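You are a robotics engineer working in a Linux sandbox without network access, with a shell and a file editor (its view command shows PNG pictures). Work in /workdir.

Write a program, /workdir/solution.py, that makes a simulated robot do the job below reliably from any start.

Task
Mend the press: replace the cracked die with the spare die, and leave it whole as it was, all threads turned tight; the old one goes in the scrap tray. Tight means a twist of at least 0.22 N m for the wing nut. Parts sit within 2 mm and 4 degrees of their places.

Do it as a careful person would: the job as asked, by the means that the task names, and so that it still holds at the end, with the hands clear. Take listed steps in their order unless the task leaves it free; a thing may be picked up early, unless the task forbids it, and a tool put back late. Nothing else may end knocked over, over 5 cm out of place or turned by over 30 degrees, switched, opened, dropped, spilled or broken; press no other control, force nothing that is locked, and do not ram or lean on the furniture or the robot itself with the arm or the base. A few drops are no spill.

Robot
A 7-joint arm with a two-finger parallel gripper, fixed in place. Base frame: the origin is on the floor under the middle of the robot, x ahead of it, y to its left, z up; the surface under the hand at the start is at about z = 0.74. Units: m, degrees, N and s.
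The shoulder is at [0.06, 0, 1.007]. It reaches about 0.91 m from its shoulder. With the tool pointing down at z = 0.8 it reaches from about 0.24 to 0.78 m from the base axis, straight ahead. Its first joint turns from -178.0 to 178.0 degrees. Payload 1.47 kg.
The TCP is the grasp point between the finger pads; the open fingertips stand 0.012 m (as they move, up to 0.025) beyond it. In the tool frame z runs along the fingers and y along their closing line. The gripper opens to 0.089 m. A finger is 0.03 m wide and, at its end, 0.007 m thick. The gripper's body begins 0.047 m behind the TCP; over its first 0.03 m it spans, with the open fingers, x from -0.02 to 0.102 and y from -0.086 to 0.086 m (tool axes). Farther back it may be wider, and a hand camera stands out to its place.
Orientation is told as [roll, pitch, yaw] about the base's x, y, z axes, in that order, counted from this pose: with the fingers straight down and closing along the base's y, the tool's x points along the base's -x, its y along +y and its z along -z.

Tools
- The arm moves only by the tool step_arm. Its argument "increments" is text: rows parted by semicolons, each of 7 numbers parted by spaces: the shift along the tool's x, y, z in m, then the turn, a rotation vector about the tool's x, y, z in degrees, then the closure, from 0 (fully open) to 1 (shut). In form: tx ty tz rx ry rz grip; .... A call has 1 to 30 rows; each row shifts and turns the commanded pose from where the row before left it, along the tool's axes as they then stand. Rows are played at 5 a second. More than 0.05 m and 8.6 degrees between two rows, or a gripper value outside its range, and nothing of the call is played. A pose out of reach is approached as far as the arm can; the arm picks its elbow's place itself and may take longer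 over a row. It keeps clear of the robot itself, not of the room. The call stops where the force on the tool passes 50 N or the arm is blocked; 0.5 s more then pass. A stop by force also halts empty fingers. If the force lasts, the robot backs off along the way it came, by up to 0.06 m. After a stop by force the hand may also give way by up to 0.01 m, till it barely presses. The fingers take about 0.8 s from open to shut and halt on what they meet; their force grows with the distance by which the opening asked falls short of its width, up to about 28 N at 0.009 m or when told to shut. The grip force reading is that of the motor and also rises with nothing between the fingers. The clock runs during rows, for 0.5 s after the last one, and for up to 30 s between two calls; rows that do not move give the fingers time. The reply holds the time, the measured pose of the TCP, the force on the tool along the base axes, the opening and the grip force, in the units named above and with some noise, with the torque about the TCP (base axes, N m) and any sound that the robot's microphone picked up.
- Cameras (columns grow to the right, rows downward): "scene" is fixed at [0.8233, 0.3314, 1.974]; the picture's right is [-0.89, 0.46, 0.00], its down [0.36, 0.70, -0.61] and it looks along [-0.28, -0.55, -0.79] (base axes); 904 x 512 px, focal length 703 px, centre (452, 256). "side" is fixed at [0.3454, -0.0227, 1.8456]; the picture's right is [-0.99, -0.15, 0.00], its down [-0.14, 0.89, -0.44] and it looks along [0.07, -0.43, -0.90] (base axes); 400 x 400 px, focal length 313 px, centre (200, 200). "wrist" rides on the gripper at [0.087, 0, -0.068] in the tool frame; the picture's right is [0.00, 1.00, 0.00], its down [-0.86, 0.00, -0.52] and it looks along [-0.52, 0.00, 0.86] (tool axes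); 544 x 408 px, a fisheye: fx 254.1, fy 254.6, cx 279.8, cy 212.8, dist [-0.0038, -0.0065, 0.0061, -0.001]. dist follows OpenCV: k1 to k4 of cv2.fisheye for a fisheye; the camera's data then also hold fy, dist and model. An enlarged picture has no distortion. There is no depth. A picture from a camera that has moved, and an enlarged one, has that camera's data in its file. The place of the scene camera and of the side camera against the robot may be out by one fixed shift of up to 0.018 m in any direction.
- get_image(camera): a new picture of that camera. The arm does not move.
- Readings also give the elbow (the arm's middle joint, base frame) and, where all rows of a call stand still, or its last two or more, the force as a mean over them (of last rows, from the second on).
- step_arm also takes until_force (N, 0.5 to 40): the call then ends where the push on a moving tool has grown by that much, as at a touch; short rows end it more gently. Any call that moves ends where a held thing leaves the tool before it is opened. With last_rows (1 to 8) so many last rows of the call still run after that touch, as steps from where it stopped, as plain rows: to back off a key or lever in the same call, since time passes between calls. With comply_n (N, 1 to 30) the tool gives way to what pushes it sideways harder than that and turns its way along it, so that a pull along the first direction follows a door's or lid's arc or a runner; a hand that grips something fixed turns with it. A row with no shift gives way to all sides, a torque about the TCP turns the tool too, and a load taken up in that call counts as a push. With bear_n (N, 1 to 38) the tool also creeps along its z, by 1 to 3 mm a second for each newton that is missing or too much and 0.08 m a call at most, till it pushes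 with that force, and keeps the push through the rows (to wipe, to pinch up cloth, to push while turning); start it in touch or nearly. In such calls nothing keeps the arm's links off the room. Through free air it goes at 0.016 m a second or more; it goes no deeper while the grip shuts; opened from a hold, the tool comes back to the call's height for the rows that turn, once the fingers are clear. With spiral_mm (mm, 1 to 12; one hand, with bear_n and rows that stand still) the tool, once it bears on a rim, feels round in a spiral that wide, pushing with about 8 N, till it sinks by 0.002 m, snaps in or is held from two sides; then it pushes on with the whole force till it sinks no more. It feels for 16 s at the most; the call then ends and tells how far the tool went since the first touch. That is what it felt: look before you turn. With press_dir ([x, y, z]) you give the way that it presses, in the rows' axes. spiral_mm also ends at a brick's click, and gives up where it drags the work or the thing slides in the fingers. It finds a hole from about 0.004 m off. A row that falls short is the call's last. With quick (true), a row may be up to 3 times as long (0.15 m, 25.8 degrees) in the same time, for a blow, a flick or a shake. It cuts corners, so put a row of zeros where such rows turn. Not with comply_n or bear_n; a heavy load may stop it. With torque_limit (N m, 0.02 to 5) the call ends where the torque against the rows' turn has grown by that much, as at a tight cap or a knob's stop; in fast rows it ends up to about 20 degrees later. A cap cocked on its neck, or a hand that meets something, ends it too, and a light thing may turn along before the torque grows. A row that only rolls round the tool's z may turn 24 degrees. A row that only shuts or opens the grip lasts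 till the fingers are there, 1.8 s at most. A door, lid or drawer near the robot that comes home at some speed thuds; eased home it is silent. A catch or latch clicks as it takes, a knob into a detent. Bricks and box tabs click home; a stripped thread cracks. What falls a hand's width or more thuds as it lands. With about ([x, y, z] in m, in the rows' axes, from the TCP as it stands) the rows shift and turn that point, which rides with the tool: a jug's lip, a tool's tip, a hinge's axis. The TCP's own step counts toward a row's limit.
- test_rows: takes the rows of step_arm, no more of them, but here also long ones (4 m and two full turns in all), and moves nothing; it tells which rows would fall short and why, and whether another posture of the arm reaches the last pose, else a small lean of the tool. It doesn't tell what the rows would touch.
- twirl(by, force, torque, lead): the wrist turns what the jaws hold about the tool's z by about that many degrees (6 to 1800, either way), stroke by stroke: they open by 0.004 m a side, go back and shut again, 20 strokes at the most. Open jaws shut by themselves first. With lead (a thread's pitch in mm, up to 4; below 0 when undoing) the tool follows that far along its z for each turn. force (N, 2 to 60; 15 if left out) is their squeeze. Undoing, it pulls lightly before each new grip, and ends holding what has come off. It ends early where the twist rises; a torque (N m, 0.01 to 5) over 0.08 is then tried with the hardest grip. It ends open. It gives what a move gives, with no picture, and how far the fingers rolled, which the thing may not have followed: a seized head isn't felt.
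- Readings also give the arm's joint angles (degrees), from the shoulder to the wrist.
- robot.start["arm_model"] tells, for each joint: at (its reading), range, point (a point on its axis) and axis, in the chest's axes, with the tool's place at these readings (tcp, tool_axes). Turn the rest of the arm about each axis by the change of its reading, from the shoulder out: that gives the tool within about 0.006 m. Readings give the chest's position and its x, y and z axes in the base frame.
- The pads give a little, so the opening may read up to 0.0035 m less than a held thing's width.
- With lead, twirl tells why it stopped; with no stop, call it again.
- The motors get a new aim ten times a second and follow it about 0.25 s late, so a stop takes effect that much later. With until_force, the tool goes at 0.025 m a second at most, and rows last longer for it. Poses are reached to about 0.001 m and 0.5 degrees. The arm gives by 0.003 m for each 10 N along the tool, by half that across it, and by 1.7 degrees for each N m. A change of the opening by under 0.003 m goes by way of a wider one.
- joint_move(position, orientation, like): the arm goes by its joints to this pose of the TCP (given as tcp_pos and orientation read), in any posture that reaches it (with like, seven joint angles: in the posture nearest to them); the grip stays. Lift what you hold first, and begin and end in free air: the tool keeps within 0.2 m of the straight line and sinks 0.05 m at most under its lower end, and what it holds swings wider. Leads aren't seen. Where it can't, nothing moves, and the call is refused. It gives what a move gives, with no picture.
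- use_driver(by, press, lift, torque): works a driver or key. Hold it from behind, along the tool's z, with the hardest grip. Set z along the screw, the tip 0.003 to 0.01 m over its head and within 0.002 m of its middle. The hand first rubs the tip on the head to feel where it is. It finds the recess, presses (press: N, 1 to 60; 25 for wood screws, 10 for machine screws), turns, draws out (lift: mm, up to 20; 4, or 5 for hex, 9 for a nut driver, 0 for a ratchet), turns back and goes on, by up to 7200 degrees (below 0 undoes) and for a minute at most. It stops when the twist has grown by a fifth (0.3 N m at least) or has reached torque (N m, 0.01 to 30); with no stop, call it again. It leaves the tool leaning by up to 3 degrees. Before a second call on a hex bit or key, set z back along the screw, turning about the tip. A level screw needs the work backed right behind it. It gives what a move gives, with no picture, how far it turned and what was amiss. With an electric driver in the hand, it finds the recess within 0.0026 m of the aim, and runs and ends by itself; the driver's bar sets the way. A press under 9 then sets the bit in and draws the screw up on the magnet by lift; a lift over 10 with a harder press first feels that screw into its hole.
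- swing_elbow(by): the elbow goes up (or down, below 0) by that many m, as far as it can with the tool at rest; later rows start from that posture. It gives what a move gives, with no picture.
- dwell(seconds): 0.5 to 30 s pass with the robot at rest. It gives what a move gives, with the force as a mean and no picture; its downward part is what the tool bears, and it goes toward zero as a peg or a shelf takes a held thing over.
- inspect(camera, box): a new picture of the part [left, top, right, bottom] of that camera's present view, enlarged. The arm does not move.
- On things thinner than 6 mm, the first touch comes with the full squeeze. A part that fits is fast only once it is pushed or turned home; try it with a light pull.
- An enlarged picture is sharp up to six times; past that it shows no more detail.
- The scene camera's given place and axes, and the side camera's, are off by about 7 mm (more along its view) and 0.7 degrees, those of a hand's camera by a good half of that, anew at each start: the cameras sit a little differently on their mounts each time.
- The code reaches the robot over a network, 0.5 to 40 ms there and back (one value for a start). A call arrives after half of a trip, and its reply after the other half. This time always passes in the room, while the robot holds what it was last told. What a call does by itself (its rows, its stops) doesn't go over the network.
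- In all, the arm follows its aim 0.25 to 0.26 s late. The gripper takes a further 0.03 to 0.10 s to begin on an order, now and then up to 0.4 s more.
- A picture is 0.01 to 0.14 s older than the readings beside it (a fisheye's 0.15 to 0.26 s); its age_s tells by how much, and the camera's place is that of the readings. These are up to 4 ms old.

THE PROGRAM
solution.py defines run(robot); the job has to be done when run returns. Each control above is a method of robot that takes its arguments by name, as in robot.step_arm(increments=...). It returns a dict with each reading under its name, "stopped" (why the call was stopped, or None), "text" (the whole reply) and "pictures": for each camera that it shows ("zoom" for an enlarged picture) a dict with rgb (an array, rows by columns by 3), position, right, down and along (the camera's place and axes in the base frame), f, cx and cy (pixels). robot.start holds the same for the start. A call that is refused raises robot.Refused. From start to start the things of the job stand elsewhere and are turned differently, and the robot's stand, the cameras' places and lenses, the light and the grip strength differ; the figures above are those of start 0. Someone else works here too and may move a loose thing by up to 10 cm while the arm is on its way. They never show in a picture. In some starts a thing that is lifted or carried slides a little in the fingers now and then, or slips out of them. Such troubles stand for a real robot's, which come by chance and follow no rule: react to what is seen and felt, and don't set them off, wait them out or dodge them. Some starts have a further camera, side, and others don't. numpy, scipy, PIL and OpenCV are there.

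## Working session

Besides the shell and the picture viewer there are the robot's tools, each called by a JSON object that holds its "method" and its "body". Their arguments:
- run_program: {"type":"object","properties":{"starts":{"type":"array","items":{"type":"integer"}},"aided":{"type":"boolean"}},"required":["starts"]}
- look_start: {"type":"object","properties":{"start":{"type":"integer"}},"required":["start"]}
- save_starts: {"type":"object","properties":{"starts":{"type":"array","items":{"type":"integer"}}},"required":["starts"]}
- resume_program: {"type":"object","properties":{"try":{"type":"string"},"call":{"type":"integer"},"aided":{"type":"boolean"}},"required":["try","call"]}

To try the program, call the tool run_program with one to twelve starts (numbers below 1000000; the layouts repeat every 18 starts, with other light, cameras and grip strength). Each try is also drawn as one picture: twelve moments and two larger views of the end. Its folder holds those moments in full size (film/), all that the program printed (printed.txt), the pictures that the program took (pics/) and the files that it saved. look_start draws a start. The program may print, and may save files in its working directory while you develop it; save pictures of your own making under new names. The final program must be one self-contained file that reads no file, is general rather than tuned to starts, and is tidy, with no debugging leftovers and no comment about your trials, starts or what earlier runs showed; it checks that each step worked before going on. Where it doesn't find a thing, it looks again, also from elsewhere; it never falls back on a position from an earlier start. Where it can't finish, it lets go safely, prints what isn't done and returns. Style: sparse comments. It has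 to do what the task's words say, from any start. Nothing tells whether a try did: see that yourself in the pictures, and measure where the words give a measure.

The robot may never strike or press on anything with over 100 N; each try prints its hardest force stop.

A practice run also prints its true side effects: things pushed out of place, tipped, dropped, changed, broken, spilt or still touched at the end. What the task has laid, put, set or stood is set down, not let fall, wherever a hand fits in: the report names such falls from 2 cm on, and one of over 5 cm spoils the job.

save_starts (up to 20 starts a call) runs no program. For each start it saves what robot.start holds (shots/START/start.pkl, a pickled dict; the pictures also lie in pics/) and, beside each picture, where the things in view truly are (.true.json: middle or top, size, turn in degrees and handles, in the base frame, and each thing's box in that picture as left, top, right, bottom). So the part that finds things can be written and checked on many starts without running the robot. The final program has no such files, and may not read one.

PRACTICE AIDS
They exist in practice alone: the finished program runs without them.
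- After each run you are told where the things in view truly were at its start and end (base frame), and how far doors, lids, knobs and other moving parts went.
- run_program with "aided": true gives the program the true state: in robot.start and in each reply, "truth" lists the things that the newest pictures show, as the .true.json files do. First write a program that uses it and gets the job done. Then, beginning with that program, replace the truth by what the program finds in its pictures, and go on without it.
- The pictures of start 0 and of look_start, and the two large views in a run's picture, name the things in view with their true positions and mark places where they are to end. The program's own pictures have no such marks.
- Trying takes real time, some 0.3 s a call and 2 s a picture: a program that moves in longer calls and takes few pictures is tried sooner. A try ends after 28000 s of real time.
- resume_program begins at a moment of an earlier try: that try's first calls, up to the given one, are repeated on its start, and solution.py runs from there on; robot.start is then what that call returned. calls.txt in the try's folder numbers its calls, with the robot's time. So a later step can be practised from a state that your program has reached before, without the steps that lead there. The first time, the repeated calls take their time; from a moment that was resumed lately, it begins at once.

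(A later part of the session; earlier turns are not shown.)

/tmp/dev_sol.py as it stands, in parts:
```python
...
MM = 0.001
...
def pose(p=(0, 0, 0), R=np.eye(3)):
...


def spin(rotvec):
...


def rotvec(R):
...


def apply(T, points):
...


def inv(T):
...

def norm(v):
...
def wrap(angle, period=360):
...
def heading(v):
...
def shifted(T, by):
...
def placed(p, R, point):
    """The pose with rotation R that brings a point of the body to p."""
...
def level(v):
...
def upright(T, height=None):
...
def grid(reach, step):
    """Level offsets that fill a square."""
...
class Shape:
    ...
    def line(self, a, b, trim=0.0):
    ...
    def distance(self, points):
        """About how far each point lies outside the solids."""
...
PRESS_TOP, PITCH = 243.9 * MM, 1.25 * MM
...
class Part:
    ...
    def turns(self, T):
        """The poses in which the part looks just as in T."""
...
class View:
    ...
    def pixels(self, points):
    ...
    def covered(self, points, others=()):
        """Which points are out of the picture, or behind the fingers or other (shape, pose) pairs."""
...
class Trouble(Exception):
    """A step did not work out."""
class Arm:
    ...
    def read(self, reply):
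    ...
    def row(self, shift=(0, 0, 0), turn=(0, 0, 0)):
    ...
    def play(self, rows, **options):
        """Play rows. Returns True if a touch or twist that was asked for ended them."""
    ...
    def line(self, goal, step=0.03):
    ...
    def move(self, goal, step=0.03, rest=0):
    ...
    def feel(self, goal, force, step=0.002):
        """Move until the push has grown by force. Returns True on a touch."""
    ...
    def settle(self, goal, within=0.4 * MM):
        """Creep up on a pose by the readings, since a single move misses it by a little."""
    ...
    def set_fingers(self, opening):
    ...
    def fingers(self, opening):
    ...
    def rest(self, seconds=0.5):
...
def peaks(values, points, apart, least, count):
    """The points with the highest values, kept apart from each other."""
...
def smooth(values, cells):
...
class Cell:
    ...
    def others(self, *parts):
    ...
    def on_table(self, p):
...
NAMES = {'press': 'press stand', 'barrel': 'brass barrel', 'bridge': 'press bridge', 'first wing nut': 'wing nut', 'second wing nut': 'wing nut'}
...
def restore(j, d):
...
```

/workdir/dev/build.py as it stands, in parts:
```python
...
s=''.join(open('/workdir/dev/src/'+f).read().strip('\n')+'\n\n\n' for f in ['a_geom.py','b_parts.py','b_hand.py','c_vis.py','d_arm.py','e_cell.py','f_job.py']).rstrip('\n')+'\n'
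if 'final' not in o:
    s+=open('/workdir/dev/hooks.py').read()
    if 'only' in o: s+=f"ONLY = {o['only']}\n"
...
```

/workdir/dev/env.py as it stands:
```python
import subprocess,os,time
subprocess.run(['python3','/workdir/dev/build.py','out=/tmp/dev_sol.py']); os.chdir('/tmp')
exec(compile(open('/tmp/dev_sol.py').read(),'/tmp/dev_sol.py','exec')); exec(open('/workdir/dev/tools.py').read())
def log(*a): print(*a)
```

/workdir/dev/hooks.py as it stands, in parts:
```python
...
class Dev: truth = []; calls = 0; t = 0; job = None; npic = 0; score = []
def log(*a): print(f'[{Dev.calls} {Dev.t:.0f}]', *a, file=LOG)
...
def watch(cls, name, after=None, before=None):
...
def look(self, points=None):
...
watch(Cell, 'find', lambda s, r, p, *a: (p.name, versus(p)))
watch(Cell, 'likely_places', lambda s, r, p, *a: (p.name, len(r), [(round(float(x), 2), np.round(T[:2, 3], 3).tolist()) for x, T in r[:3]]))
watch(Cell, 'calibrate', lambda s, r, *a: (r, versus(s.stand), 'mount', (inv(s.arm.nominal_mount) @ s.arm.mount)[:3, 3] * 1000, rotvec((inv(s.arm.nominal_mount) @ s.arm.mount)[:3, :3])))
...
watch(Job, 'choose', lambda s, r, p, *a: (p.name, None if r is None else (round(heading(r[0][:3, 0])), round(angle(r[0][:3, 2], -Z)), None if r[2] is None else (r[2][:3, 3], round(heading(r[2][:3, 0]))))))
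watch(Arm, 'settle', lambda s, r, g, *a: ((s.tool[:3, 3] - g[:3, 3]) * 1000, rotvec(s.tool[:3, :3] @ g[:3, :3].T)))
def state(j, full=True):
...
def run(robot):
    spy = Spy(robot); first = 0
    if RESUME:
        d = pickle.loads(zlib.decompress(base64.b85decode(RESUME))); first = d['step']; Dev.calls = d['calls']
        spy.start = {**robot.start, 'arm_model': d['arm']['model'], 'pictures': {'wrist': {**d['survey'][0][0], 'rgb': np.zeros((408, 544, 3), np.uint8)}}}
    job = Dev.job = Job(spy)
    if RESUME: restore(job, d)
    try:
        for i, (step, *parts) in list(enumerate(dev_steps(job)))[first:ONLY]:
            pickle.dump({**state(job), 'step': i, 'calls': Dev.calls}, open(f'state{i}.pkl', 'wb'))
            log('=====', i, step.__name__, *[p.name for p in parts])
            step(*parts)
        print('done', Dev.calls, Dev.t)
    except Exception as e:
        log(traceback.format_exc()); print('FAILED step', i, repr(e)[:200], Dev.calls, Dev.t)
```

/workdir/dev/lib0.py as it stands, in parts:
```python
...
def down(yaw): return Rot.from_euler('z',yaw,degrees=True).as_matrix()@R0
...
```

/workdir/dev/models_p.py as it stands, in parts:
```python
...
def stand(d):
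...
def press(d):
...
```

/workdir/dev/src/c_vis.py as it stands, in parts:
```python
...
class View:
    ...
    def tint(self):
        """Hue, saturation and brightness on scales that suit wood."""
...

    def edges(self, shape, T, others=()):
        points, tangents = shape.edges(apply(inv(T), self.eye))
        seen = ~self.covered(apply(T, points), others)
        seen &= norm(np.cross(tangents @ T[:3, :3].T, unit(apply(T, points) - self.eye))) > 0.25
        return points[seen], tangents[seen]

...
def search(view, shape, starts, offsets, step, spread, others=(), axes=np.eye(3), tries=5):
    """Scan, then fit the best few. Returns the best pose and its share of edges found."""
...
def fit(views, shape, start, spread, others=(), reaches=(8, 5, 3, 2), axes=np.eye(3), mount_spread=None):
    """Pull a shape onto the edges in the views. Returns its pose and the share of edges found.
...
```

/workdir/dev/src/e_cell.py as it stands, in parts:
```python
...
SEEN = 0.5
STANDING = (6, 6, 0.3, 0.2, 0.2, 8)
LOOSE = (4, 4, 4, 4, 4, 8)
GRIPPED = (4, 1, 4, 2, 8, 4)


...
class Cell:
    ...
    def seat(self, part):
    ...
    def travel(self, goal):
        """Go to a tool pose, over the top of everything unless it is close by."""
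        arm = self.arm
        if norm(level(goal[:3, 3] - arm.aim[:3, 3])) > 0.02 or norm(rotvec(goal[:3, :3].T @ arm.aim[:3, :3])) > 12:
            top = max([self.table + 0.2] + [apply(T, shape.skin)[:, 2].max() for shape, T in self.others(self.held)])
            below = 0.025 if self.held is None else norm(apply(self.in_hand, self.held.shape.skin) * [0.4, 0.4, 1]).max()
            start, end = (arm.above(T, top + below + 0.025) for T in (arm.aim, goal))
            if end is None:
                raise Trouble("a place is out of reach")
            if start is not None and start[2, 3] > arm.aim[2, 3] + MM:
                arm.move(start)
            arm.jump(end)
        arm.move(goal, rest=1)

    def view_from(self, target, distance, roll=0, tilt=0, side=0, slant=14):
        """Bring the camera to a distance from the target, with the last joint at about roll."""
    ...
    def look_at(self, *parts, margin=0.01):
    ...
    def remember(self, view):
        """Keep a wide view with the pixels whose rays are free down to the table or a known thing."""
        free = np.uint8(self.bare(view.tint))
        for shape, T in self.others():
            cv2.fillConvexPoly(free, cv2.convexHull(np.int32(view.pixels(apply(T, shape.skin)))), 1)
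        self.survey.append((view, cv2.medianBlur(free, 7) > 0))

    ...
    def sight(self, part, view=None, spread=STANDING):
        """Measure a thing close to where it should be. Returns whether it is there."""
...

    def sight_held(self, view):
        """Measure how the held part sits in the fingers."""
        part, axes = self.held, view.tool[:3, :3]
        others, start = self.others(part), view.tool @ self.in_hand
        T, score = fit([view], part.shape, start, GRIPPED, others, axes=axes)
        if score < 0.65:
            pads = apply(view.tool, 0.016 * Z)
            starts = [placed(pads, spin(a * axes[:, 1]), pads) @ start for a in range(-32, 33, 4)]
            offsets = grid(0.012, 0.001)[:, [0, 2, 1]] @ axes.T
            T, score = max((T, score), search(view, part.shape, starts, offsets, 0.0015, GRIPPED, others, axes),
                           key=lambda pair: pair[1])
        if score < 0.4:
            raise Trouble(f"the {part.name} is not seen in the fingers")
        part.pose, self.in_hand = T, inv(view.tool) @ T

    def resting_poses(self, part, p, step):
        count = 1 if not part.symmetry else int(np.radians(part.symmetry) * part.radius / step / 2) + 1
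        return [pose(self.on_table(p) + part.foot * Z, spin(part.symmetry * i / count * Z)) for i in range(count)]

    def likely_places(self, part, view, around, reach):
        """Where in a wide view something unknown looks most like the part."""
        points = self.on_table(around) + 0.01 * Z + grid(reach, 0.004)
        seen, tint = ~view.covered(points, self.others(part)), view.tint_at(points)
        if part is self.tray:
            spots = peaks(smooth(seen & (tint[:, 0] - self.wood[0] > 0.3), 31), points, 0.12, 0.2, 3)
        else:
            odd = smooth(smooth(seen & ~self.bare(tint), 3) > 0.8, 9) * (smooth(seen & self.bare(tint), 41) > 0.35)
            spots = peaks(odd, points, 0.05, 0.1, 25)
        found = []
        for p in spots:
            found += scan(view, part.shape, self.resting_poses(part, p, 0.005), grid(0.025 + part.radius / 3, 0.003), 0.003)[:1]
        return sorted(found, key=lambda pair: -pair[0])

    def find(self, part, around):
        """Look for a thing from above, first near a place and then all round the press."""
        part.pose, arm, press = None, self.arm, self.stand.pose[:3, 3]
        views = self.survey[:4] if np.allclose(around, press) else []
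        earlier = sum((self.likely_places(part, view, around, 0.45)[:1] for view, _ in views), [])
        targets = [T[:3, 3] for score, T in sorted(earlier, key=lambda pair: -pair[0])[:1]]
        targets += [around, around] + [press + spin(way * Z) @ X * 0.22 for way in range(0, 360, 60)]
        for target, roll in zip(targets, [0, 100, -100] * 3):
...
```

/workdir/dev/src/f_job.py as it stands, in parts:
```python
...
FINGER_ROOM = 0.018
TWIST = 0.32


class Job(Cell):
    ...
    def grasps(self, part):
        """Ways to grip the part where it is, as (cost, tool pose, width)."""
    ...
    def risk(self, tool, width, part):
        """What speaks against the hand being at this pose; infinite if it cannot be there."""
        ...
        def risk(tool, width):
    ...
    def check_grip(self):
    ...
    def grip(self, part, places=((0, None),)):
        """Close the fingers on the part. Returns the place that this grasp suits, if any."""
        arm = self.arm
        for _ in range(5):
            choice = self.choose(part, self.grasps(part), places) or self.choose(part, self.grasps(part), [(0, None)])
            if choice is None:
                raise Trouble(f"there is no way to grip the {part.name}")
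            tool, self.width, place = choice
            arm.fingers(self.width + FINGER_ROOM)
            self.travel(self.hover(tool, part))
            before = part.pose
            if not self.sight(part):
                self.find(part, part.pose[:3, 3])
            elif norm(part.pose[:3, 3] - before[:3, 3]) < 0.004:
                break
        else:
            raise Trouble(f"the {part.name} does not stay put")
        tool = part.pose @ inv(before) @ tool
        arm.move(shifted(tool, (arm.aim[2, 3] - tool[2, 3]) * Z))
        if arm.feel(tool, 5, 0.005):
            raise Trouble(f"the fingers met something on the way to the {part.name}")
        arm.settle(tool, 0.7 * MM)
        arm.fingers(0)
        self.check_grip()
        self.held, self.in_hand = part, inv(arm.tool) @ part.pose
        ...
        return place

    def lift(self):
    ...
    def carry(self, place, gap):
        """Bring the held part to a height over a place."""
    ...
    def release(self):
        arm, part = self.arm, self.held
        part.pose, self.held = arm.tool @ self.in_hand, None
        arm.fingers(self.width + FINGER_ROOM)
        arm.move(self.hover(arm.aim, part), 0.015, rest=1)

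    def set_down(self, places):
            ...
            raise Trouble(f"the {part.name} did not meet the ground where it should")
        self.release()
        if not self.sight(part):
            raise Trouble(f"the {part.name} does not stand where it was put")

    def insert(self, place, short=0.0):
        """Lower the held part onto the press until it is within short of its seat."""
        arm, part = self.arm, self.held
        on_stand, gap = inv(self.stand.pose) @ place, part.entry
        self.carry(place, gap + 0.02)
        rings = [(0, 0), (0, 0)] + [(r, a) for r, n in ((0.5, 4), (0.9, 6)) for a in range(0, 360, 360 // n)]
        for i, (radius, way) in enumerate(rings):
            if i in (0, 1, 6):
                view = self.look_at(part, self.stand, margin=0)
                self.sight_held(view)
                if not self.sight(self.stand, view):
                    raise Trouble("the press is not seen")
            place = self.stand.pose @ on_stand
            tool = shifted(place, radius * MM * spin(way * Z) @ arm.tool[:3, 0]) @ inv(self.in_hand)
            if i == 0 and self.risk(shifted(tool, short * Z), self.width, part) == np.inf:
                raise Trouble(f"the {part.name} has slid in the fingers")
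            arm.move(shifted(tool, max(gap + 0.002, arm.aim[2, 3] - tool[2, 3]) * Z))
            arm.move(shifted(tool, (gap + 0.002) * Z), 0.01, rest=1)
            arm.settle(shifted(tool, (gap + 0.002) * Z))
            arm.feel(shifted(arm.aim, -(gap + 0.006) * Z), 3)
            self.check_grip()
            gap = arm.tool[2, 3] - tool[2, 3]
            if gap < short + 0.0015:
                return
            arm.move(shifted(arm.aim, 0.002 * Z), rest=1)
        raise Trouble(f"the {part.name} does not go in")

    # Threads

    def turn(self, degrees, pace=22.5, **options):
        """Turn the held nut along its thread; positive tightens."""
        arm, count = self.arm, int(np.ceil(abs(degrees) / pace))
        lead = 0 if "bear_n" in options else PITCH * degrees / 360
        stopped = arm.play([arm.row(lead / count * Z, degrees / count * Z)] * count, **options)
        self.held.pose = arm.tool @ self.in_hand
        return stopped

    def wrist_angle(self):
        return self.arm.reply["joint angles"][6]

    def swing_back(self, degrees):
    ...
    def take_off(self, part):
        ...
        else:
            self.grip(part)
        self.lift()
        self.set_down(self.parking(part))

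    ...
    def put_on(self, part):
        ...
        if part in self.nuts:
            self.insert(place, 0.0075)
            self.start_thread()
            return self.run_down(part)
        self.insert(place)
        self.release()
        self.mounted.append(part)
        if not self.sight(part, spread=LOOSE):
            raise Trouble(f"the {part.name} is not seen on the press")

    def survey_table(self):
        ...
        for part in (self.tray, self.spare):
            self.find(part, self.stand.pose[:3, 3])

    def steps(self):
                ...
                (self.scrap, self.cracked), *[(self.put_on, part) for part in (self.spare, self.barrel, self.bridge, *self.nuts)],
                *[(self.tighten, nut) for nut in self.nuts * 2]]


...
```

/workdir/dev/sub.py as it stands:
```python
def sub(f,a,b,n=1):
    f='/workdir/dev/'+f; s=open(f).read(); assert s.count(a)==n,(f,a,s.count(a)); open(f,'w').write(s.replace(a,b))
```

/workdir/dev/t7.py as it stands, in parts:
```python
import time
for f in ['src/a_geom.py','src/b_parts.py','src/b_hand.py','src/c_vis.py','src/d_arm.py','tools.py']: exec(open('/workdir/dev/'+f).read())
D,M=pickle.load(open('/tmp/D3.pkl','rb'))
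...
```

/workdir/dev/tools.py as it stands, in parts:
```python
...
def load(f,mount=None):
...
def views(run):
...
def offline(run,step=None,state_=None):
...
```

View /tmp/m.png

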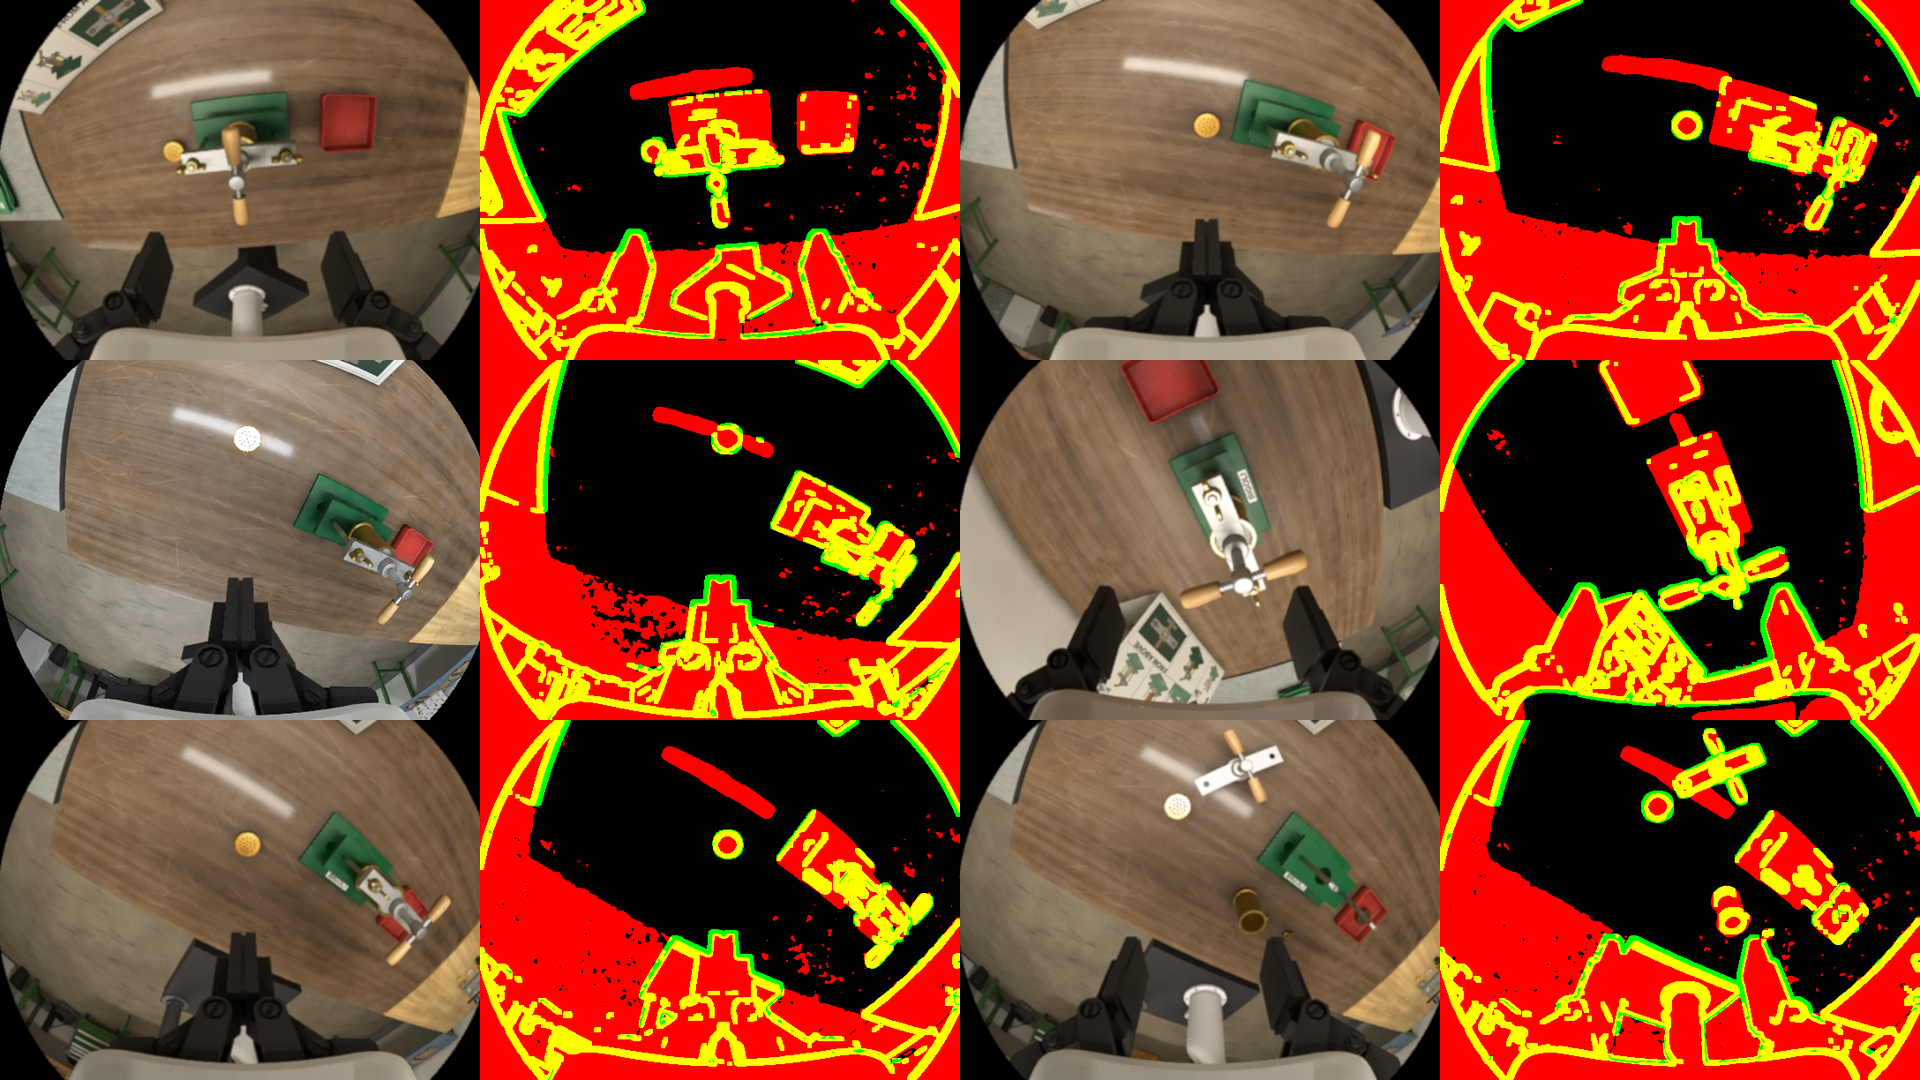

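```bash
cd /workdir/dev; cat > /tmp/a.py <<'E'
exec(open('/workdir/dev/env.py').read())
def outline_mask(view, things):
    mask=np.zeros(view.rgb.shape[:2],np.uint8)
    for shape,T in things:
        cv2.fillConvexPoly(mask, cv2.convexHull(np.int32(view.pixels(apply(T, shape.skin)))), 1)
    return mask
def likely(self, part, view, around, reach):
    points = self.on_table(around) + (part.foot + part.middle[2]) * Z + grid(reach, 0.004)
    known = cv2.dilate(outline_mask(view, self.others(part)), np.ones((5,5))) > 0
    sharp = cv2.dilate(norm(np.dstack(view.slopes)), np.ones((17,17))) > SH
    bare = self.bare(view.tint)
    u, v = view.pixels(points).T
    seen = ~view.covered(points)
    odd, room = (~bare & sharp & ~known)[v, u] & seen, (bare | known)[v, u] & seen
    cells = int(part.radius / 0.005) * 2 + 1
    w = smooth(odd, cells) * ((9*smooth(room, 3*cells) - smooth(room, cells))/8)**3
    ps=peaks(w, points, 0.03+part.radius, 0.02, 8)
    return [(float(w[norm(points-p).argmin()]),p) for p in ps]
for SH in (1.0,):
  for run in ['022_start32','022_start41','022_start18','022_start25']:
    j=offline(run,1)
    for v in views(run):
        if v.lens.get('model')!='fisheye': continue
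        if v.call>29: restore(j,{**v.state})
        else: restore(j,pickle.load(open(f'/workdir/runs/{run}/state1.pkl','rb'))); v.camera=v.tool@j.arm.mount
        for p in j.parts[2:]:
            if p in j.mounted or p is j.cracked: continue
            ts=[t for t in v.truth if t['name']==NAMES.get(p.name,p.name) and t['centre'][2]<0.8]
            if not ts or (p.pose is not None and p in j.nuts and any(n.pose is None for n in j.nuts)): continue
            r=likely(j,p,v,j.stand.pose[:3,3],0.45)
            d=[min(norm(level(q-np.array(t['centre']))) for t in ts) for _,q in r]
            print(run[-2:],v.call,p.name,' '.join(f"{s:.2f}"+(f"*({x*1000:.0f})" if x<0.04 else '') for (s,_),x in list(zip(r,d))[:5]))
E
python3 /tmp/a.py
```

```text
32 3 spare die 0.80*(8) 0.50 0.34 0.32 0.09
32 6 spare die 0.52*(3) 0.16 0.12 0.10 0.09
32 10 spare die 0.55 0.48*(2) 0.32 0.21 0.17
32 14 spare die 0.34 0.25 0.19 0.19*(28) 0.10
32 24 spare die 0.73 0.48 0.33 0.33 0.31
32 28 spare die 0.84*(3) 0.30 0.25 0.24 0.23
32 363 second wing nut 0.47*(5) 0.18 0.09 0.07 0.03
32 369 second wing nut 0.24*(9) 0.20 0.12 0.11 0.09
32 375 second wing nut 0.61*(2) 0.27 0.13 0.12 0.08
32 381 second wing nut 0.65*(3) 0.43 0.41 0.20 0.14
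32 392 second wing nut 0.10*(8) 0.08 0.08
41 3 spare die 0.77*(6) 0.52 0.38 0.19 0.18
41 6 spare die 0.84*(6) 0.15 0.14 0.09 0.08
41 10 spare die 0.86*(6) 0.59 0.26 0.25 0.22
41 14 spare die 0.64*(17) 0.28 0.27 0.18 0.17
41 24 spare die 0.75 0.71*(3) 0.52 0.41 0.37
41 28 spare die 0.44*(3) 0.40 0.21 0.20 0.20
41 284 first wing nut 0.57*(3) 0.15 0.15 0.14 0.07
41 290 first wing nut 0.74 0.49*(7) 0.39 0.29*(23) 0.16
18 3 spare die 0.76*(5) 0.52 0.31 0.19 0.19
18 6 spare die 0.85*(2) 0.23 0.19 0.17 0.15
18 10 spare die 0.89*(7) 0.51 0.19 0.19 0.18
18 14 spare die 0.33 0.24 0.23 0.23 0.21
18 24 spare die 0.79*(5) 0.76 0.38 0.34 0.20
18 28 spare die 0.49*(4) 0.40 0.13 0.09 0.07
18 267 barrel 0.58*(7) 0.10 0.05 0.04 0.04
18 267 bridge 0.17 0.09 0.08*(20) 0.07 0.07
18 267 first wing nut 0.62*(3) 0.34 0.34 0.19 0.13
18 267 second wing nut 0.57*(5) 0.34 0.34 0.19 0.13
25 3 spare die 0.79*(2) 0.20 0.14 0.10 0.07
25 6 spare die 0.24 0.13 0.12*(5) 0.08 0.07
25 10 spare die 0.75*(7) 0.26 0.24 0.09 0.09
25 14 spare die 0.23 0.15 0.07 0.07 0.07
25 24 spare die 0.34 0.28 0.22 0.18 0.15
25 28 spare die 0.87*(2) 0.09 0.09 0.07 0.03
25 219 spare die 0.66*(6) 0.13 0.11 0.10 0.09
25 219 barrel 0.53*(9) 0.21 0.07 0.06 0.06
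25 219 bridge 0.19 0.06 0.05 0.05 0.03
25 219 first wing nut 0.70 0.20 0.16 0.12 0.11
25 219 second wing nut 0.70 0.32*(10) 0.20 0.16 0.12
```

```bash
cd /workdir/dev; cat > /tmp/e.py <<'E'
exec(open('sub.py').read())
import re
def between(f,a,b,new):
    f='/workdir/dev/'+f; s=open(f).read(); i=s.index(a); k=s.index(b,i) if b else len(s); open(f,'w').write(s[:i]+new+s[k:])
sub('src/e_cell.py','''STANDING = (6, 6, 0.3, 0.2, 0.2, 8)
LOOSE = (4, 4, 4, 4, 4, 8)
GRIPPED = (4, 1, 4, 2, 8, 4)
''','''
# How far a fit may stray: shifts in mm, then turns in degrees.
STANDING = (6, 6, 0.03, 0.03, 0.03, 8)
LOOSE = (4, 4, 4, 4, 4, 8)
FIRM = (0.3, 0.3, 0.02, 0.03, 0.03, 0.5)
SLID = (4, 1, 4, 2, 8, 4)
''')
sub('src/c_vis.py','''    def edges(self, shape, T, others=()):''','''    def outlines(self, things):
        """A mask of the pixels that (shape, pose) pairs take up."""
        mask = np.zeros(self.rgb.shape[:2], np.uint8)
        for shape, T in things:
            cv2.fillConvexPoly(mask, cv2.convexHull(np.int32(self.pixels(apply(T, shape.skin)))), 1)
        return cv2.dilate(mask, np.ones((5, 5))) > 0

    def edges(self, shape, T, others=()):''')
between('src/e_cell.py','        free = np.uint8(self.bare(view.tint))','        self.survey.append','        free = np.uint8(self.bare(view.tint) | view.outlines(self.others()))\n')
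between('src/e_cell.py','    def sight_held(self','XXX' and None,'''    def sight_held(self, view):
        """Measure how the held part sits in the fingers. The further it seems to have slid, the more proof is asked."""
        part, axes = self.held, view.tool[:3, :3]
        others, start = self.others(part), view.tool @ self.in_hand
        fits = [(*fit([view], part.shape, start, FIRM, others, axes=axes), 0),
                (*fit([view], part.shape, start, SLID, others, (14, 8, 5, 3, 2), axes), 0.06)]
        if max(score for _, score, _ in fits) < 0.6:
            pads = apply(view.tool, 0.016 * Z)
            starts = [placed(pads, spin(a * axes[:, 1]), pads) @ start for a in range(-32, 33, 4)]
            offsets = grid(0.012, 0.001)[:, [0, 2, 1]] @ axes.T
            fits.append((*search(view, part.shape, starts, offsets, 0.0015, SLID, others, axes), 0.15))
        T, score, _ = max(fits, key=lambda found: found[1] - found[2])
        if score < 0.4:
            raise Trouble(f"the {part.name} is not seen in the fingers")
        part.pose, self.in_hand = T, inv(view.tool) @ T

    def resting_poses(self, part, p, step):
        count = 1 if not part.symmetry else int(np.radians(part.symmetry) * part.radius / step / 2) + 1
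        return [pose(self.on_table(p) + part.foot * Z, spin(part.symmetry * i / count * Z)) for i in range(count)]

    def likely_places(self, part, view, around, reach):
        """Where in a wide view something unknown stands out from the table, as (weight, place)."""
        points = self.on_table(around) + (part.foot + part.middle[2]) * Z + grid(0.45, 0.004)
        seen, (u, v) = ~view.covered(points), view.pixels(points).T
        known, bare = view.outlines(self.others(part))[v, u], self.bare(view.tint[v, u])
        if part is self.tray:
            weight = smooth(seen & ~known & (view.tint[v, u, 0] - self.wood[0] > 0.3), 31)
        else:
            sharp = cv2.dilate(norm(np.dstack(view.slopes)), np.ones((17, 17)))[v, u] > 1
            cells, room = min(2 * int(part.radius / 0.005) + 1, 15), seen & (bare | known)
            weight = smooth(seen & sharp & ~room, cells) * ((9 * smooth(room, 3 * cells) - smooth(room, cells)) / 8) ** 3
        weight = weight / (1 + (norm(level(points - around)) / reach) ** 4)
        return [(weight[norm(points - p).argmin()], p) for p in peaks(weight, points, 0.02 + part.radius, 0.04, 4)]

    def recognise(self, part, p):
        """Look closely at a place. Returns the part's pose that fits there best, with its score."""
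        view = self.arm.look(p + grid(part.radius + 0.02, part.radius + 0.02))
        offsets = grid(0.012 + part.radius / 2, 0.0015)
        T, score = search(view, part.shape, self.resting_poses(part, p, 0.002), offsets, 0.002, STANDING, self.others(part))
        points = apply(T, part.shape.skin)
        clash = any(shape.distance(apply(inv(other), points)).min() < -2.5 * MM for shape, other in self.others(part))
        return T, 0 if clash else score

    def find(self, part, around, reach):
        """Look for a thing from above, first near a place and then all round the press."""
        last, part.pose, press = part.pose, None, self.stand.pose[:3, 3]
        earlier = [] if last is not None else sum((self.likely_places(part, view, around, reach) for view, _ in self.survey), [])
        targets = [max(earlier, key=lambda pair: pair[0])[1] if earlier else around, around, around]
        targets += [press + spin(way * Z) @ X * 0.25 for way in range(0, 360, 60)]
        for i, (target, roll) in enumerate(zip(targets, [0, 100, -100] * 3)):
            self.view_from(self.on_table(target), 0.42, roll)
            wide, found = self.arm.look(), [(None, 0)]
            for _, p in self.likely_places(part, wide, target, reach if i < 2 else 0.3):
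                if found[-1][1] < 0.65:
                    found.append(self.recognise(part, p))
            T, score = max(found, key=lambda pair: pair[1])
            if score > SEEN:
                part.pose = T if last is None else min(part.turns(T), key=lambda T: norm(rotvec(T[:3, :3].T @ last[:3, :3])))
                return self.remember(wide)
        raise Trouble(f"the {part.name} was not found")
''')
sub('src/f_job.py','self.find(part, part.pose[:3, 3])','self.find(part, part.pose[:3, 3], 0.14)')
sub('src/f_job.py','self.find(part, self.stand.pose[:3, 3])','self.find(part, self.stand.pose[:3, 3], 0.35)')
sub('src/f_job.py','''TWIST = 0.32
''','''THREAD_START = 7.3 * MM
SWING = 90
SNUG, TIGHT = 0.1, 0.3
''')
between('src/f_job.py','    def insert(self','    # Steps','''    def insert(self, place, short=0.0):
        """Lower the held part onto the press, peck by peck, until it is within short of its seat."""
        arm, part = self.arm, self.held
        on_stand, gap = inv(self.stand.pose) @ place, part.entry
        self.carry(place, gap + 0.02)
        rings = [(r, 360 * k / n) for r, n in ((0, 2), (0.6, 4), (1.2, 6)) for k in range(n)]
        for i, (radius, way) in enumerate(rings):
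            if i in (0, 1, 6):
                view = self.look_at(part, self.stand, margin=0)
                self.sight_held(view)
                if not self.sight(self.stand, view):
                    raise Trouble("the press is not seen")
            tool = shifted(self.stand.pose @ on_stand, radius * MM * spin(way * Z) @ arm.tool[:3, 0]) @ inv(self.in_hand)
            if i == 0 and self.risk(shifted(tool, short * Z), self.width, part) == np.inf:
                raise Trouble(f"the {part.name} has slid in the fingers")
            if i and norm(level(tool[:3, 3] - arm.aim[:3, 3])) > 0.004:
                gap = part.entry
                arm.move(shifted(arm.aim, 0.02 * Z))
            arm.move(shifted(tool, (arm.aim[2, 3] - tool[2, 3]) * Z), rest=1)
            ready = shifted(tool, (gap + 0.002) * Z)
            if arm.aim[2, 3] < ready[2, 3] + 0.002 or not arm.feel(ready, 3):
                arm.settle(ready)
                arm.feel(shifted(arm.aim, -(gap + 0.006) * Z), 3)
            self.check_grip()
            gap = arm.tool[2, 3] - tool[2, 3]
            if gap < short + 0.0018:
                return
            arm.move(shifted(arm.aim, 0.002 * Z))
        raise Trouble(f"the {part.name} does not go in")

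    # Threads

    def height(self, nut):
        return nut.pose[2, 3] - self.seat(nut)[2, 3]

    def on_stud(self, nut, height):
        return pose(self.seat(nut)[:3, 3] + height * Z, spin(heading(nut.pose[:3, 0]) * Z))

    def wrist_angle(self):
        return self.arm.reply["joint angles"][6]

    def turn(self, degrees, lead=PITCH, pace=22.5, **options):
        """Turn the held nut along its thread; positive tightens. Returns True if the twist stopped it."""
        arm, nut, count = self.arm, self.held, int(abs(degrees) / pace) + 1
        before = heading(arm.tool[:3, 0])
        stopped = arm.play([arm.row(lead * degrees / 360 / count * Z, degrees / count * Z)] * count, **options)
        done = wrap(before - heading(arm.tool[:3, 0]) - degrees / 2) + degrees / 2
        nut.pose = nut.pose @ pose(-lead * done / 360 * Z, spin(-done * Z))
        return stopped

    def swing_back(self, way):
        """Let go of the wings and take them again half a turn further round."""
        arm, nut = self.arm, self.held
        self.held = None
        arm.set_fingers(self.width + FINGER_ROOM)
        arm.play([arm.row(), arm.row(-0.012 * Z), arm.row()] + [arm.row(turn=way * 22.5 * Z)] * 8)
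        tool = max((tool for cost, tool, _ in self.grasps(nut) if cost == 0), key=lambda tool: tool[:3, 0] @ arm.aim[:3, 0])
        arm.play([arm.row()] + arm.line(tool, 0.007))
        arm.set_fingers(0)
        arm.play([arm.row()])
        self.check_grip()
        self.held, self.in_hand = nut, inv(arm.tool) @ nut.pose

    def wind(self, degrees, **options):
        """Turn the held nut down by any angle, with new grips where the wrist runs out."""
        while degrees > 1:
            if SWING - self.wrist_angle() < min(degrees, 20):
                self.swing_back(-1)
            stroke = min(degrees, max(SWING - self.wrist_angle(), 20))
            if self.turn(stroke, **options):
                return
            degrees -= stroke

    def on_thread(self):
        """Pull lightly on the held nut, and see whether the hand stays down."""
        arm = self.arm
        start, low = arm.aim, arm.tool[2, 3]
        arm.move(shifted(start, (low + 0.0045 - start[2, 3]) * Z), rest=2)
        if arm.tool[2, 3] - low > 0.002:
            return False
        arm.move(shifted(start, (low - start[2, 3]) * Z))
        return True

    def unscrew(self, nut):
        self.grip(nut)
        for _ in range(20):
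            self.turn(min(-SWING - self.wrist_angle(), 0))
            if self.height(nut) > THREAD_START - 0.002 and not self.on_thread():
                self.in_hand = inv(self.arm.tool) @ shifted(self.arm.tool @ self.in_hand, 0 * Z)
                return
            self.swing_back(1)
        raise Trouble(f"the {nut.name} does not come off")

    def start_thread(self, nut):
        """Turn the nut back on its stud, then forward under a light push, until it holds."""
        arm, level_ = self.arm, self.arm.tool[2, 3]
        nut.pose = arm.tool @ self.in_hand
        nut.pose = self.on_stud(nut, THREAD_START)
        self.turn(-SWING - self.wrist_angle(), 0)
        for _ in range(4):
            arm.feel(shifted(arm.aim, -0.007 * Z), 2)
            arm.move(shifted(arm.aim, -0.002 * Z))
            before = arm.tool[2, 3]
            self.turn(SWING - self.wrist_angle(), pace=15)
            nut.pose = self.on_stud(nut, THREAD_START - np.clip(before - arm.tool[2, 3], 0, PITCH / 2))
            if self.on_thread():
                return
            arm.feel(shifted(arm.aim, -0.007 * Z), 2)
            self.swing_back(-1)
        raise Trouble(f"the {nut.name} does not take the thread")

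    def run_down(self, nut, gap):
        self.wind(360 * (self.height(nut) - gap) / PITCH, torque_limit=0.2)
        self.release()

    def twist(self):
        moments = []
        for _ in range(4):
            self.arm.rest()
            moments.append(self.arm.reply["moment"][2])
        return np.mean(moments)

    def tighten(self, nut, goal):
        arm, idle = self.arm, self.twist()
        self.grip(nut)
        for _ in range(70):
            twist = arm.reply["moment"][2] - idle
            if twist > goal and self.twist() - idle > goal:
                return self.release()
            self.wind(15 if twist < 0.12 else 6, pace=8)
        raise Trouble(f"the {nut.name} does not get tight")

''')
sub('src/f_job.py','''                self.in_hand = inv(self.arm.tool) @ shifted(self.arm.tool @ self.in_hand, 0 * Z)
''','')
sub('src/f_job.py','arm, level_ = self.arm, self.arm.tool[2, 3]','arm = self.arm')
sub('src/f_job.py','''            self.insert(place, 0.0075)
            self.start_thread()
            return self.run_down(part)
''','''            self.insert(place, THREAD_START)
            self.start_thread(part)
            self.mounted.append(part)
            return self.run_down(part, 0.2 * MM if part is self.nuts[0] else 0.4 * MM)
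''')
sub('src/f_job.py','''        part.pose, self.held = arm.tool @ self.in_hand, None
''','''        if part not in self.mounted:
            part.pose = arm.tool @ self.in_hand
        self.held = None
''')
sub('src/f_job.py','''        self.release()
        if not self.sight(part):
            raise Trouble(f"the {part.name} does not stand''','''        self.release()
        part.pose = upright(part.pose, place[2, 3])
        if not self.sight(part):
            raise Trouble(f"the {part.name} does not stand''')
sub('src/f_job.py','''        self.insert(place)
        self.release()
''','''        self.insert(place)
        self.release()
        part.pose = upright(shifted(part.pose, self.seat(part)[:3, 3] - part.pose[:3, 3]))
''')
sub('src/f_job.py',"*[(self.tighten, nut) for nut in self.nuts * 2]]","*[(self.tighten, self.nuts[i], goal) for i, goal in ((1, SNUG), (0, TIGHT), (1, TIGHT), (0, TIGHT))]]")
sub('src/f_job.py',"        self.grip(part)\n        self.lift()\n        self.set_down([(0","        self.grip(part)\n        self.lift()\n        self.set_down([(0")
sub('hooks.py',"log('=====', i, step.__name__, *[p.name for p in parts])","log('=====', i, step.__name__, *[getattr(p, 'name', p) for p in parts])")
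sub('hooks.py',"[(round(float(x), 2), np.round(T[:2, 3], 3).tolist()) for x, T in r[:3]]","[(round(float(x), 2), np.round(T[:2], 3).tolist()) for x, T in r[:4]]")
sub('hooks.py',"watch(Arm, 'settle'","watch(Job, 'twist', lambda s, r: (round(r, 3), s.held and round(s.height(s.held) * 1000, 2)))\nwatch(Job, 'on_thread', lambda s, r: (r, round(s.height(s.held) * 1000, 2)))\nwatch(Cell, 'recognise', lambda s, r, p, q: (p.name, q * 1000, round(r[1], 2)))\nwatch(Arm, 'settle'")
E
python3 /tmp/e.py; cat >> sub.py <<'E'
def between(f,a,b,new):
    f='/workdir/dev/'+f; s=open(f).read(); i=s.index(a); k=s.index(b,i) if b else len(s); open(f,'w').write(s[:i]+new+s[k:])
E
python3 build.py
cat > /tmp/a.py <<'E'
exec(open('/workdir/dev/env.py').read())
for run in ['022_start18','022_start25','022_start32','022_start41']:
    j=offline(run,1)
    for v in views(run):
        if v.state['held'] and v.lens.get('model')!='fisheye':
            restore(j,v.state); Dev.truth=v.truth; Dev.calls=v.call; b=j.in_hand
            try: j.sight_held(v)
            except Trouble as e: print(e)
E
python3 /tmp/a.py | cut -c1-230 | sed 's/sight_held//; s/\[[^]]*\] yaw [^|]*|//'
```

```text
 first wing nut  err [ 0.02  0.03 -1.05] yaw 0.1 truetilt 0 inhand [-1.55 -0.01 38.39] [  1.05  -0.5  -57.29] (0.1s) [0.22 0.62]
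 second wing nut  err [ 0.21 -0.34 -1.17] yaw -0.3 truetilt 0 inhand [-1.42  0.01 39.01] [  1.18  -0.66 -57.28] (0.1s) [0.22 0.61]
 bridge  err [ 0.67 -0.04 -2.03] yaw -0.2 truetilt 0 inhand [-0.2  -0.28 85.46] [ -0.03   0.13 -57.3 ] (0.2s) [0.76 0.78]
 barrel  err [ 0.67 -0.14 -1.31] yaw 179.9 truetilt 0 inhand [ 0.18  0.18 88.61] [  0.05  -0.24 -57.3 ] (0.1s) [0.74 0.8 ]
 cracked die  err [ 0.2  -0.13 -1.19] yaw 0.1 truetilt 1 inhand [-0.4  -0.1  27.19] [ -0.17  -0.01 -57.3 ] (0.1s) [0.79 0.8 ]
 spare die  err [ 0.47 -0.3  -1.12] yaw -0.1 truetilt 0 inhand [-0.22 -0.2  26.52] [ -0.07   0.1  -57.3 ] (0.4s) [0.59 0.6  0.6  0.6  0.6  0.59 0.59]
 spare die  err [ 0.43  0.51 -1.42] yaw -0.2 truetilt 1 inhand [-1.24 -0.38 26.81] [  1.15   0.15 -57.29] (0.1s) [0.64 0.64]
 barrel  err [-0.43 -0.49 -1.08] yaw 94.0 truetilt 0 inhand [-0.66 -0.03 89.48] [  0.02  -0.05 -57.3 ] (0.1s) [0.77 0.78]
 bridge  err [ 0.28  0.37 -1.26] yaw -0.2 truetilt 0 inhand [-0.09 -0.01 85.49] [ -0.07  -0.08 -57.3 ] (0.2s) [0.71 0.75]
 first wing nut  err [-0.28 -0.01 -0.99] yaw 0.3 truetilt 0 inhand [-0.59 -0.19 38.64] [  0.01   0.11 -57.3 ] (0.1s) [0.75 0.62]
 second wing nut  err [-0.08  0.24 -0.73] yaw 0.4 truetilt 0 inhand [ 0.29 -0.11 39.18] [  0.58  -0.04 -57.3 ] (0.1s) [0.48 0.68]
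 second wing nut  err [ 0.04 -0.13 -0.55] yaw 1.0 truetilt 0 inhand [ 0.21 -0.1  39.2 ] [  0.61  -0.04 -57.3 ] (0.1s) [0.67 0.63]
 first wing nut  err [ 0.63  0.34 -0.54] yaw 0.5 truetilt 0 inhand [ 0.13  0.05 38.79] [  1.49   0.22 -57.28] (0.1s) [0.53 0.66]
 second wing nut  err [-0.06 -0.24 -1.  ] yaw 0.2 truetilt 0 inhand [ 0.31  0.08 38.65] [  0.01  -0.31 -57.3 ] (0.1s) [0.66 0.7 ]
 bridge  err [-0.33  0.58 -1.52] yaw -0.1 truetilt 0 inhand [ 0.07 -0.01 84.75] [ -0.05   0.05 -57.3 ] (0.2s) [0.78 0.79]
 barrel  err [ 0.03  0.28 -1.58] yaw -173.0 truetilt 2 inhand [ 1.75  0.34 91.47] [ -1.56  -0.25 -57.28] (0.5s) [0.21 0.41 0.79 0.79 0.34 0.79 0.35]
 cracked die  err [ 0.04 -0.12 -1.76] yaw 0.4 truetilt 0 inhand [ 0.36  0.07 26.56] [  0.02  -0.12 -57.3 ] (0.1s) [0.79 0.8 ]
 spare die  err [ 0.12  0.42 -2.14] yaw 0.3 truetilt 0 inhand [-0.43 -0.05 27.25] [ -0.2   0.  -57.3] (0.4s) [0.59 0.59 0.58 0.58 0.58 0.59 0.58]
 spare die  err [ 0.55 -0.67 -1.4 ] yaw 0.3 truetilt 1 inhand [-0.13 -0.1  26.9 ] [ -0.66  -0.12 -57.3 ] (0.4s) [0.58 0.59 0.59 0.59 0.59 0.59 0.58]
 barrel  err [-0.27  0.18 -1.03] yaw -172.1 truetilt 0 inhand [ 0.41  0.15 87.83] [ -0.14  -0.1  -57.3 ] (0.1s) [0.79 0.79]
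 bridge  err [-0.18  0.33 -1.57] yaw 0.5 truetilt 1 inhand [-1.77 -0.07 85.29] [  0.59   0.05 -57.3 ] (0.2s) [0.7  0.77]
 first wing nut  err [ 0.27 -0.64 -1.32] yaw 0.2 truetilt 0 inhand [ 0.45 -0.03 39.37] [ -0.07   0.08 -57.3 ] (0.1s) [0.75 0.77]
 first wing nut  err [-0.24  0.33 -1.37] yaw 1.1 truetilt 1 inhand [ 0.28  0.05 39.52] [  0.71   0.07 -57.3 ] (0.1s) [0.71 0.69]
 first wing nut  err [-0.24 -0.11 -1.46] yaw 0.0 truetilt 0 inhand [-0.87  0.05 39.11] [  1.02  -0.59 -57.29] (0.1s) [0.62 0.78]
 second wing nut  err [ 0.01 -0.17 -0.96] yaw 1.4 truetilt 0 inhand [-0.49  0.36 37.21] [  1.01  -0.07 -57.29] (0.1s) [0.28 0.67]
 bridge  err [ 0.36 -0.3  -1.27] yaw 0.2 truetilt 0 inhand [-0.76 -0.29 86.29] [  0.19   0.16 -57.3 ] (0.2s) [0.77 0.8 ]
 barrel  err [-0.44  0.18 -1.23] yaw 177.8 truetilt 0 inhand [-0.35 -0.36 89.13] [ -0.34   0.21 -57.3 ] (0.2s) [0.62 0.76]
 cracked die  err [ 0.14  0.06 -1.26] yaw 0.2 truetilt 0 inhand [-0.51 -0.06 26.86] [  0.22  -0.3  -57.3 ] (0.1s) [0.78 0.79]
 spare die  err [ 0.27  0.29 -0.88] yaw 0.2 truetilt 0 inhand [-0.13 -0.17 27.08] [ -0.13   0.12 -57.3 ] (0.5s) [0.51 0.51 0.51 0.51 0.51 0.32 0.51]
 spare die  err [1.86 0.08 0.16] yaw 0.0 truetilt 2 inhand [ 1.83 -0.35 25.69] [ -2.11   0.19 -57.26] (0.5s) [0.54 0.55 0.54 0.55 0.54 0.53 0.54]
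 barrel  err [-0.01  0.15 -1.41] yaw 176.8 truetilt 0 inhand [-0.42 -0.23 88.71] [ -0.14   0.07 -57.3 ] (0.1s) [0.75 0.77]
 bridge  err [ 0.1  -0.08 -1.82] yaw 0.2 truetilt 0 inhand [-0.22 -0.27 85.05] [  0.13   0.1  -57.3 ] (0.2s) [0.73 0.74]
 first wing nut  err [ 0.29  0.43 -0.83] yaw 0.7 truetilt 1 inhand [-0.04  0.03 38.77] [  1.04  -0.34 -57.29] (0.1s) [0.74 0.81]
 second wing nut  err [-0.79 -0.31 -1.29] yaw 0.1 truetilt 0 inhand [ 0.22 -0.12 39.24] [  0.01   0.   -57.3 ] (0.1s) [0.73 0.77]
 second wing nut  err [-0.27 -0.28 -1.41] yaw 0.1 truetilt 1 inhand [-0.27 -0.15 39.56] [  0.92   0.05 -57.29] (0.1s) [0.68 0.69]
 first wing nut  err [ 0.98 -1.2   0.47] yaw -0.1 truetilt 0 inhand [ 1.32  0.08 38.37] [  1.02  -0.18 -57.29] (0.1s) [0.25 0.75]
 second wing nut  err [-0.5   0.05 -1.34] yaw 0.0 truetilt 0 inhand [ 0.1   0.05 39.19] [  0.    -0.17 -57.3 ] (0.1s) [0.68 0.7 ]
 bridge  err [ 0.23 -0.09 -1.1 ] yaw 0.7 truetilt 0 inhand [ 0.03  0.14 85.93] [ -0.12  -0.11 -57.3 ] (0.2s) [0.79 0.8 ]
 barrel  err [-0.47 -0.41 -1.33] yaw -177.9 truetilt 0 inhand [-0.67 -0.   88.53] [ -0.02   0.03 -57.3 ] (0.1s) [0.83 0.86]
 cracked die  err [ 0.5  -0.54 -1.11] yaw 0.3 truetilt 0 inhand [-0.26  0.04 26.71] [ -0.17   0.12 -57.3 ] (0.1s) [0.8  0.87]
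 spare die  err [ 0.14 -0.02 -1.23] yaw -0.0 truetilt 0 inhand [-0.23 -0.13 26.23] [  0.15   0.21 -57.3 ] (0.1s) [0.75 0.75]
 barrel  err [ 0.52 -0.28 -0.81] yaw -177.8 truetilt 0 inhand [-0.21  0.06 87.9 ] [  0.09  -0.04 -57.3 ] (0.1s) [0.83 0.84]
 bridge  err [ 0.31  0.33 -2.3 ] yaw 0.4 truetilt 0 inhand [ 0.31  0.01 84.62] [  0.1   -0.02 -57.3 ] (0.2s) [0.73 0.75]
```

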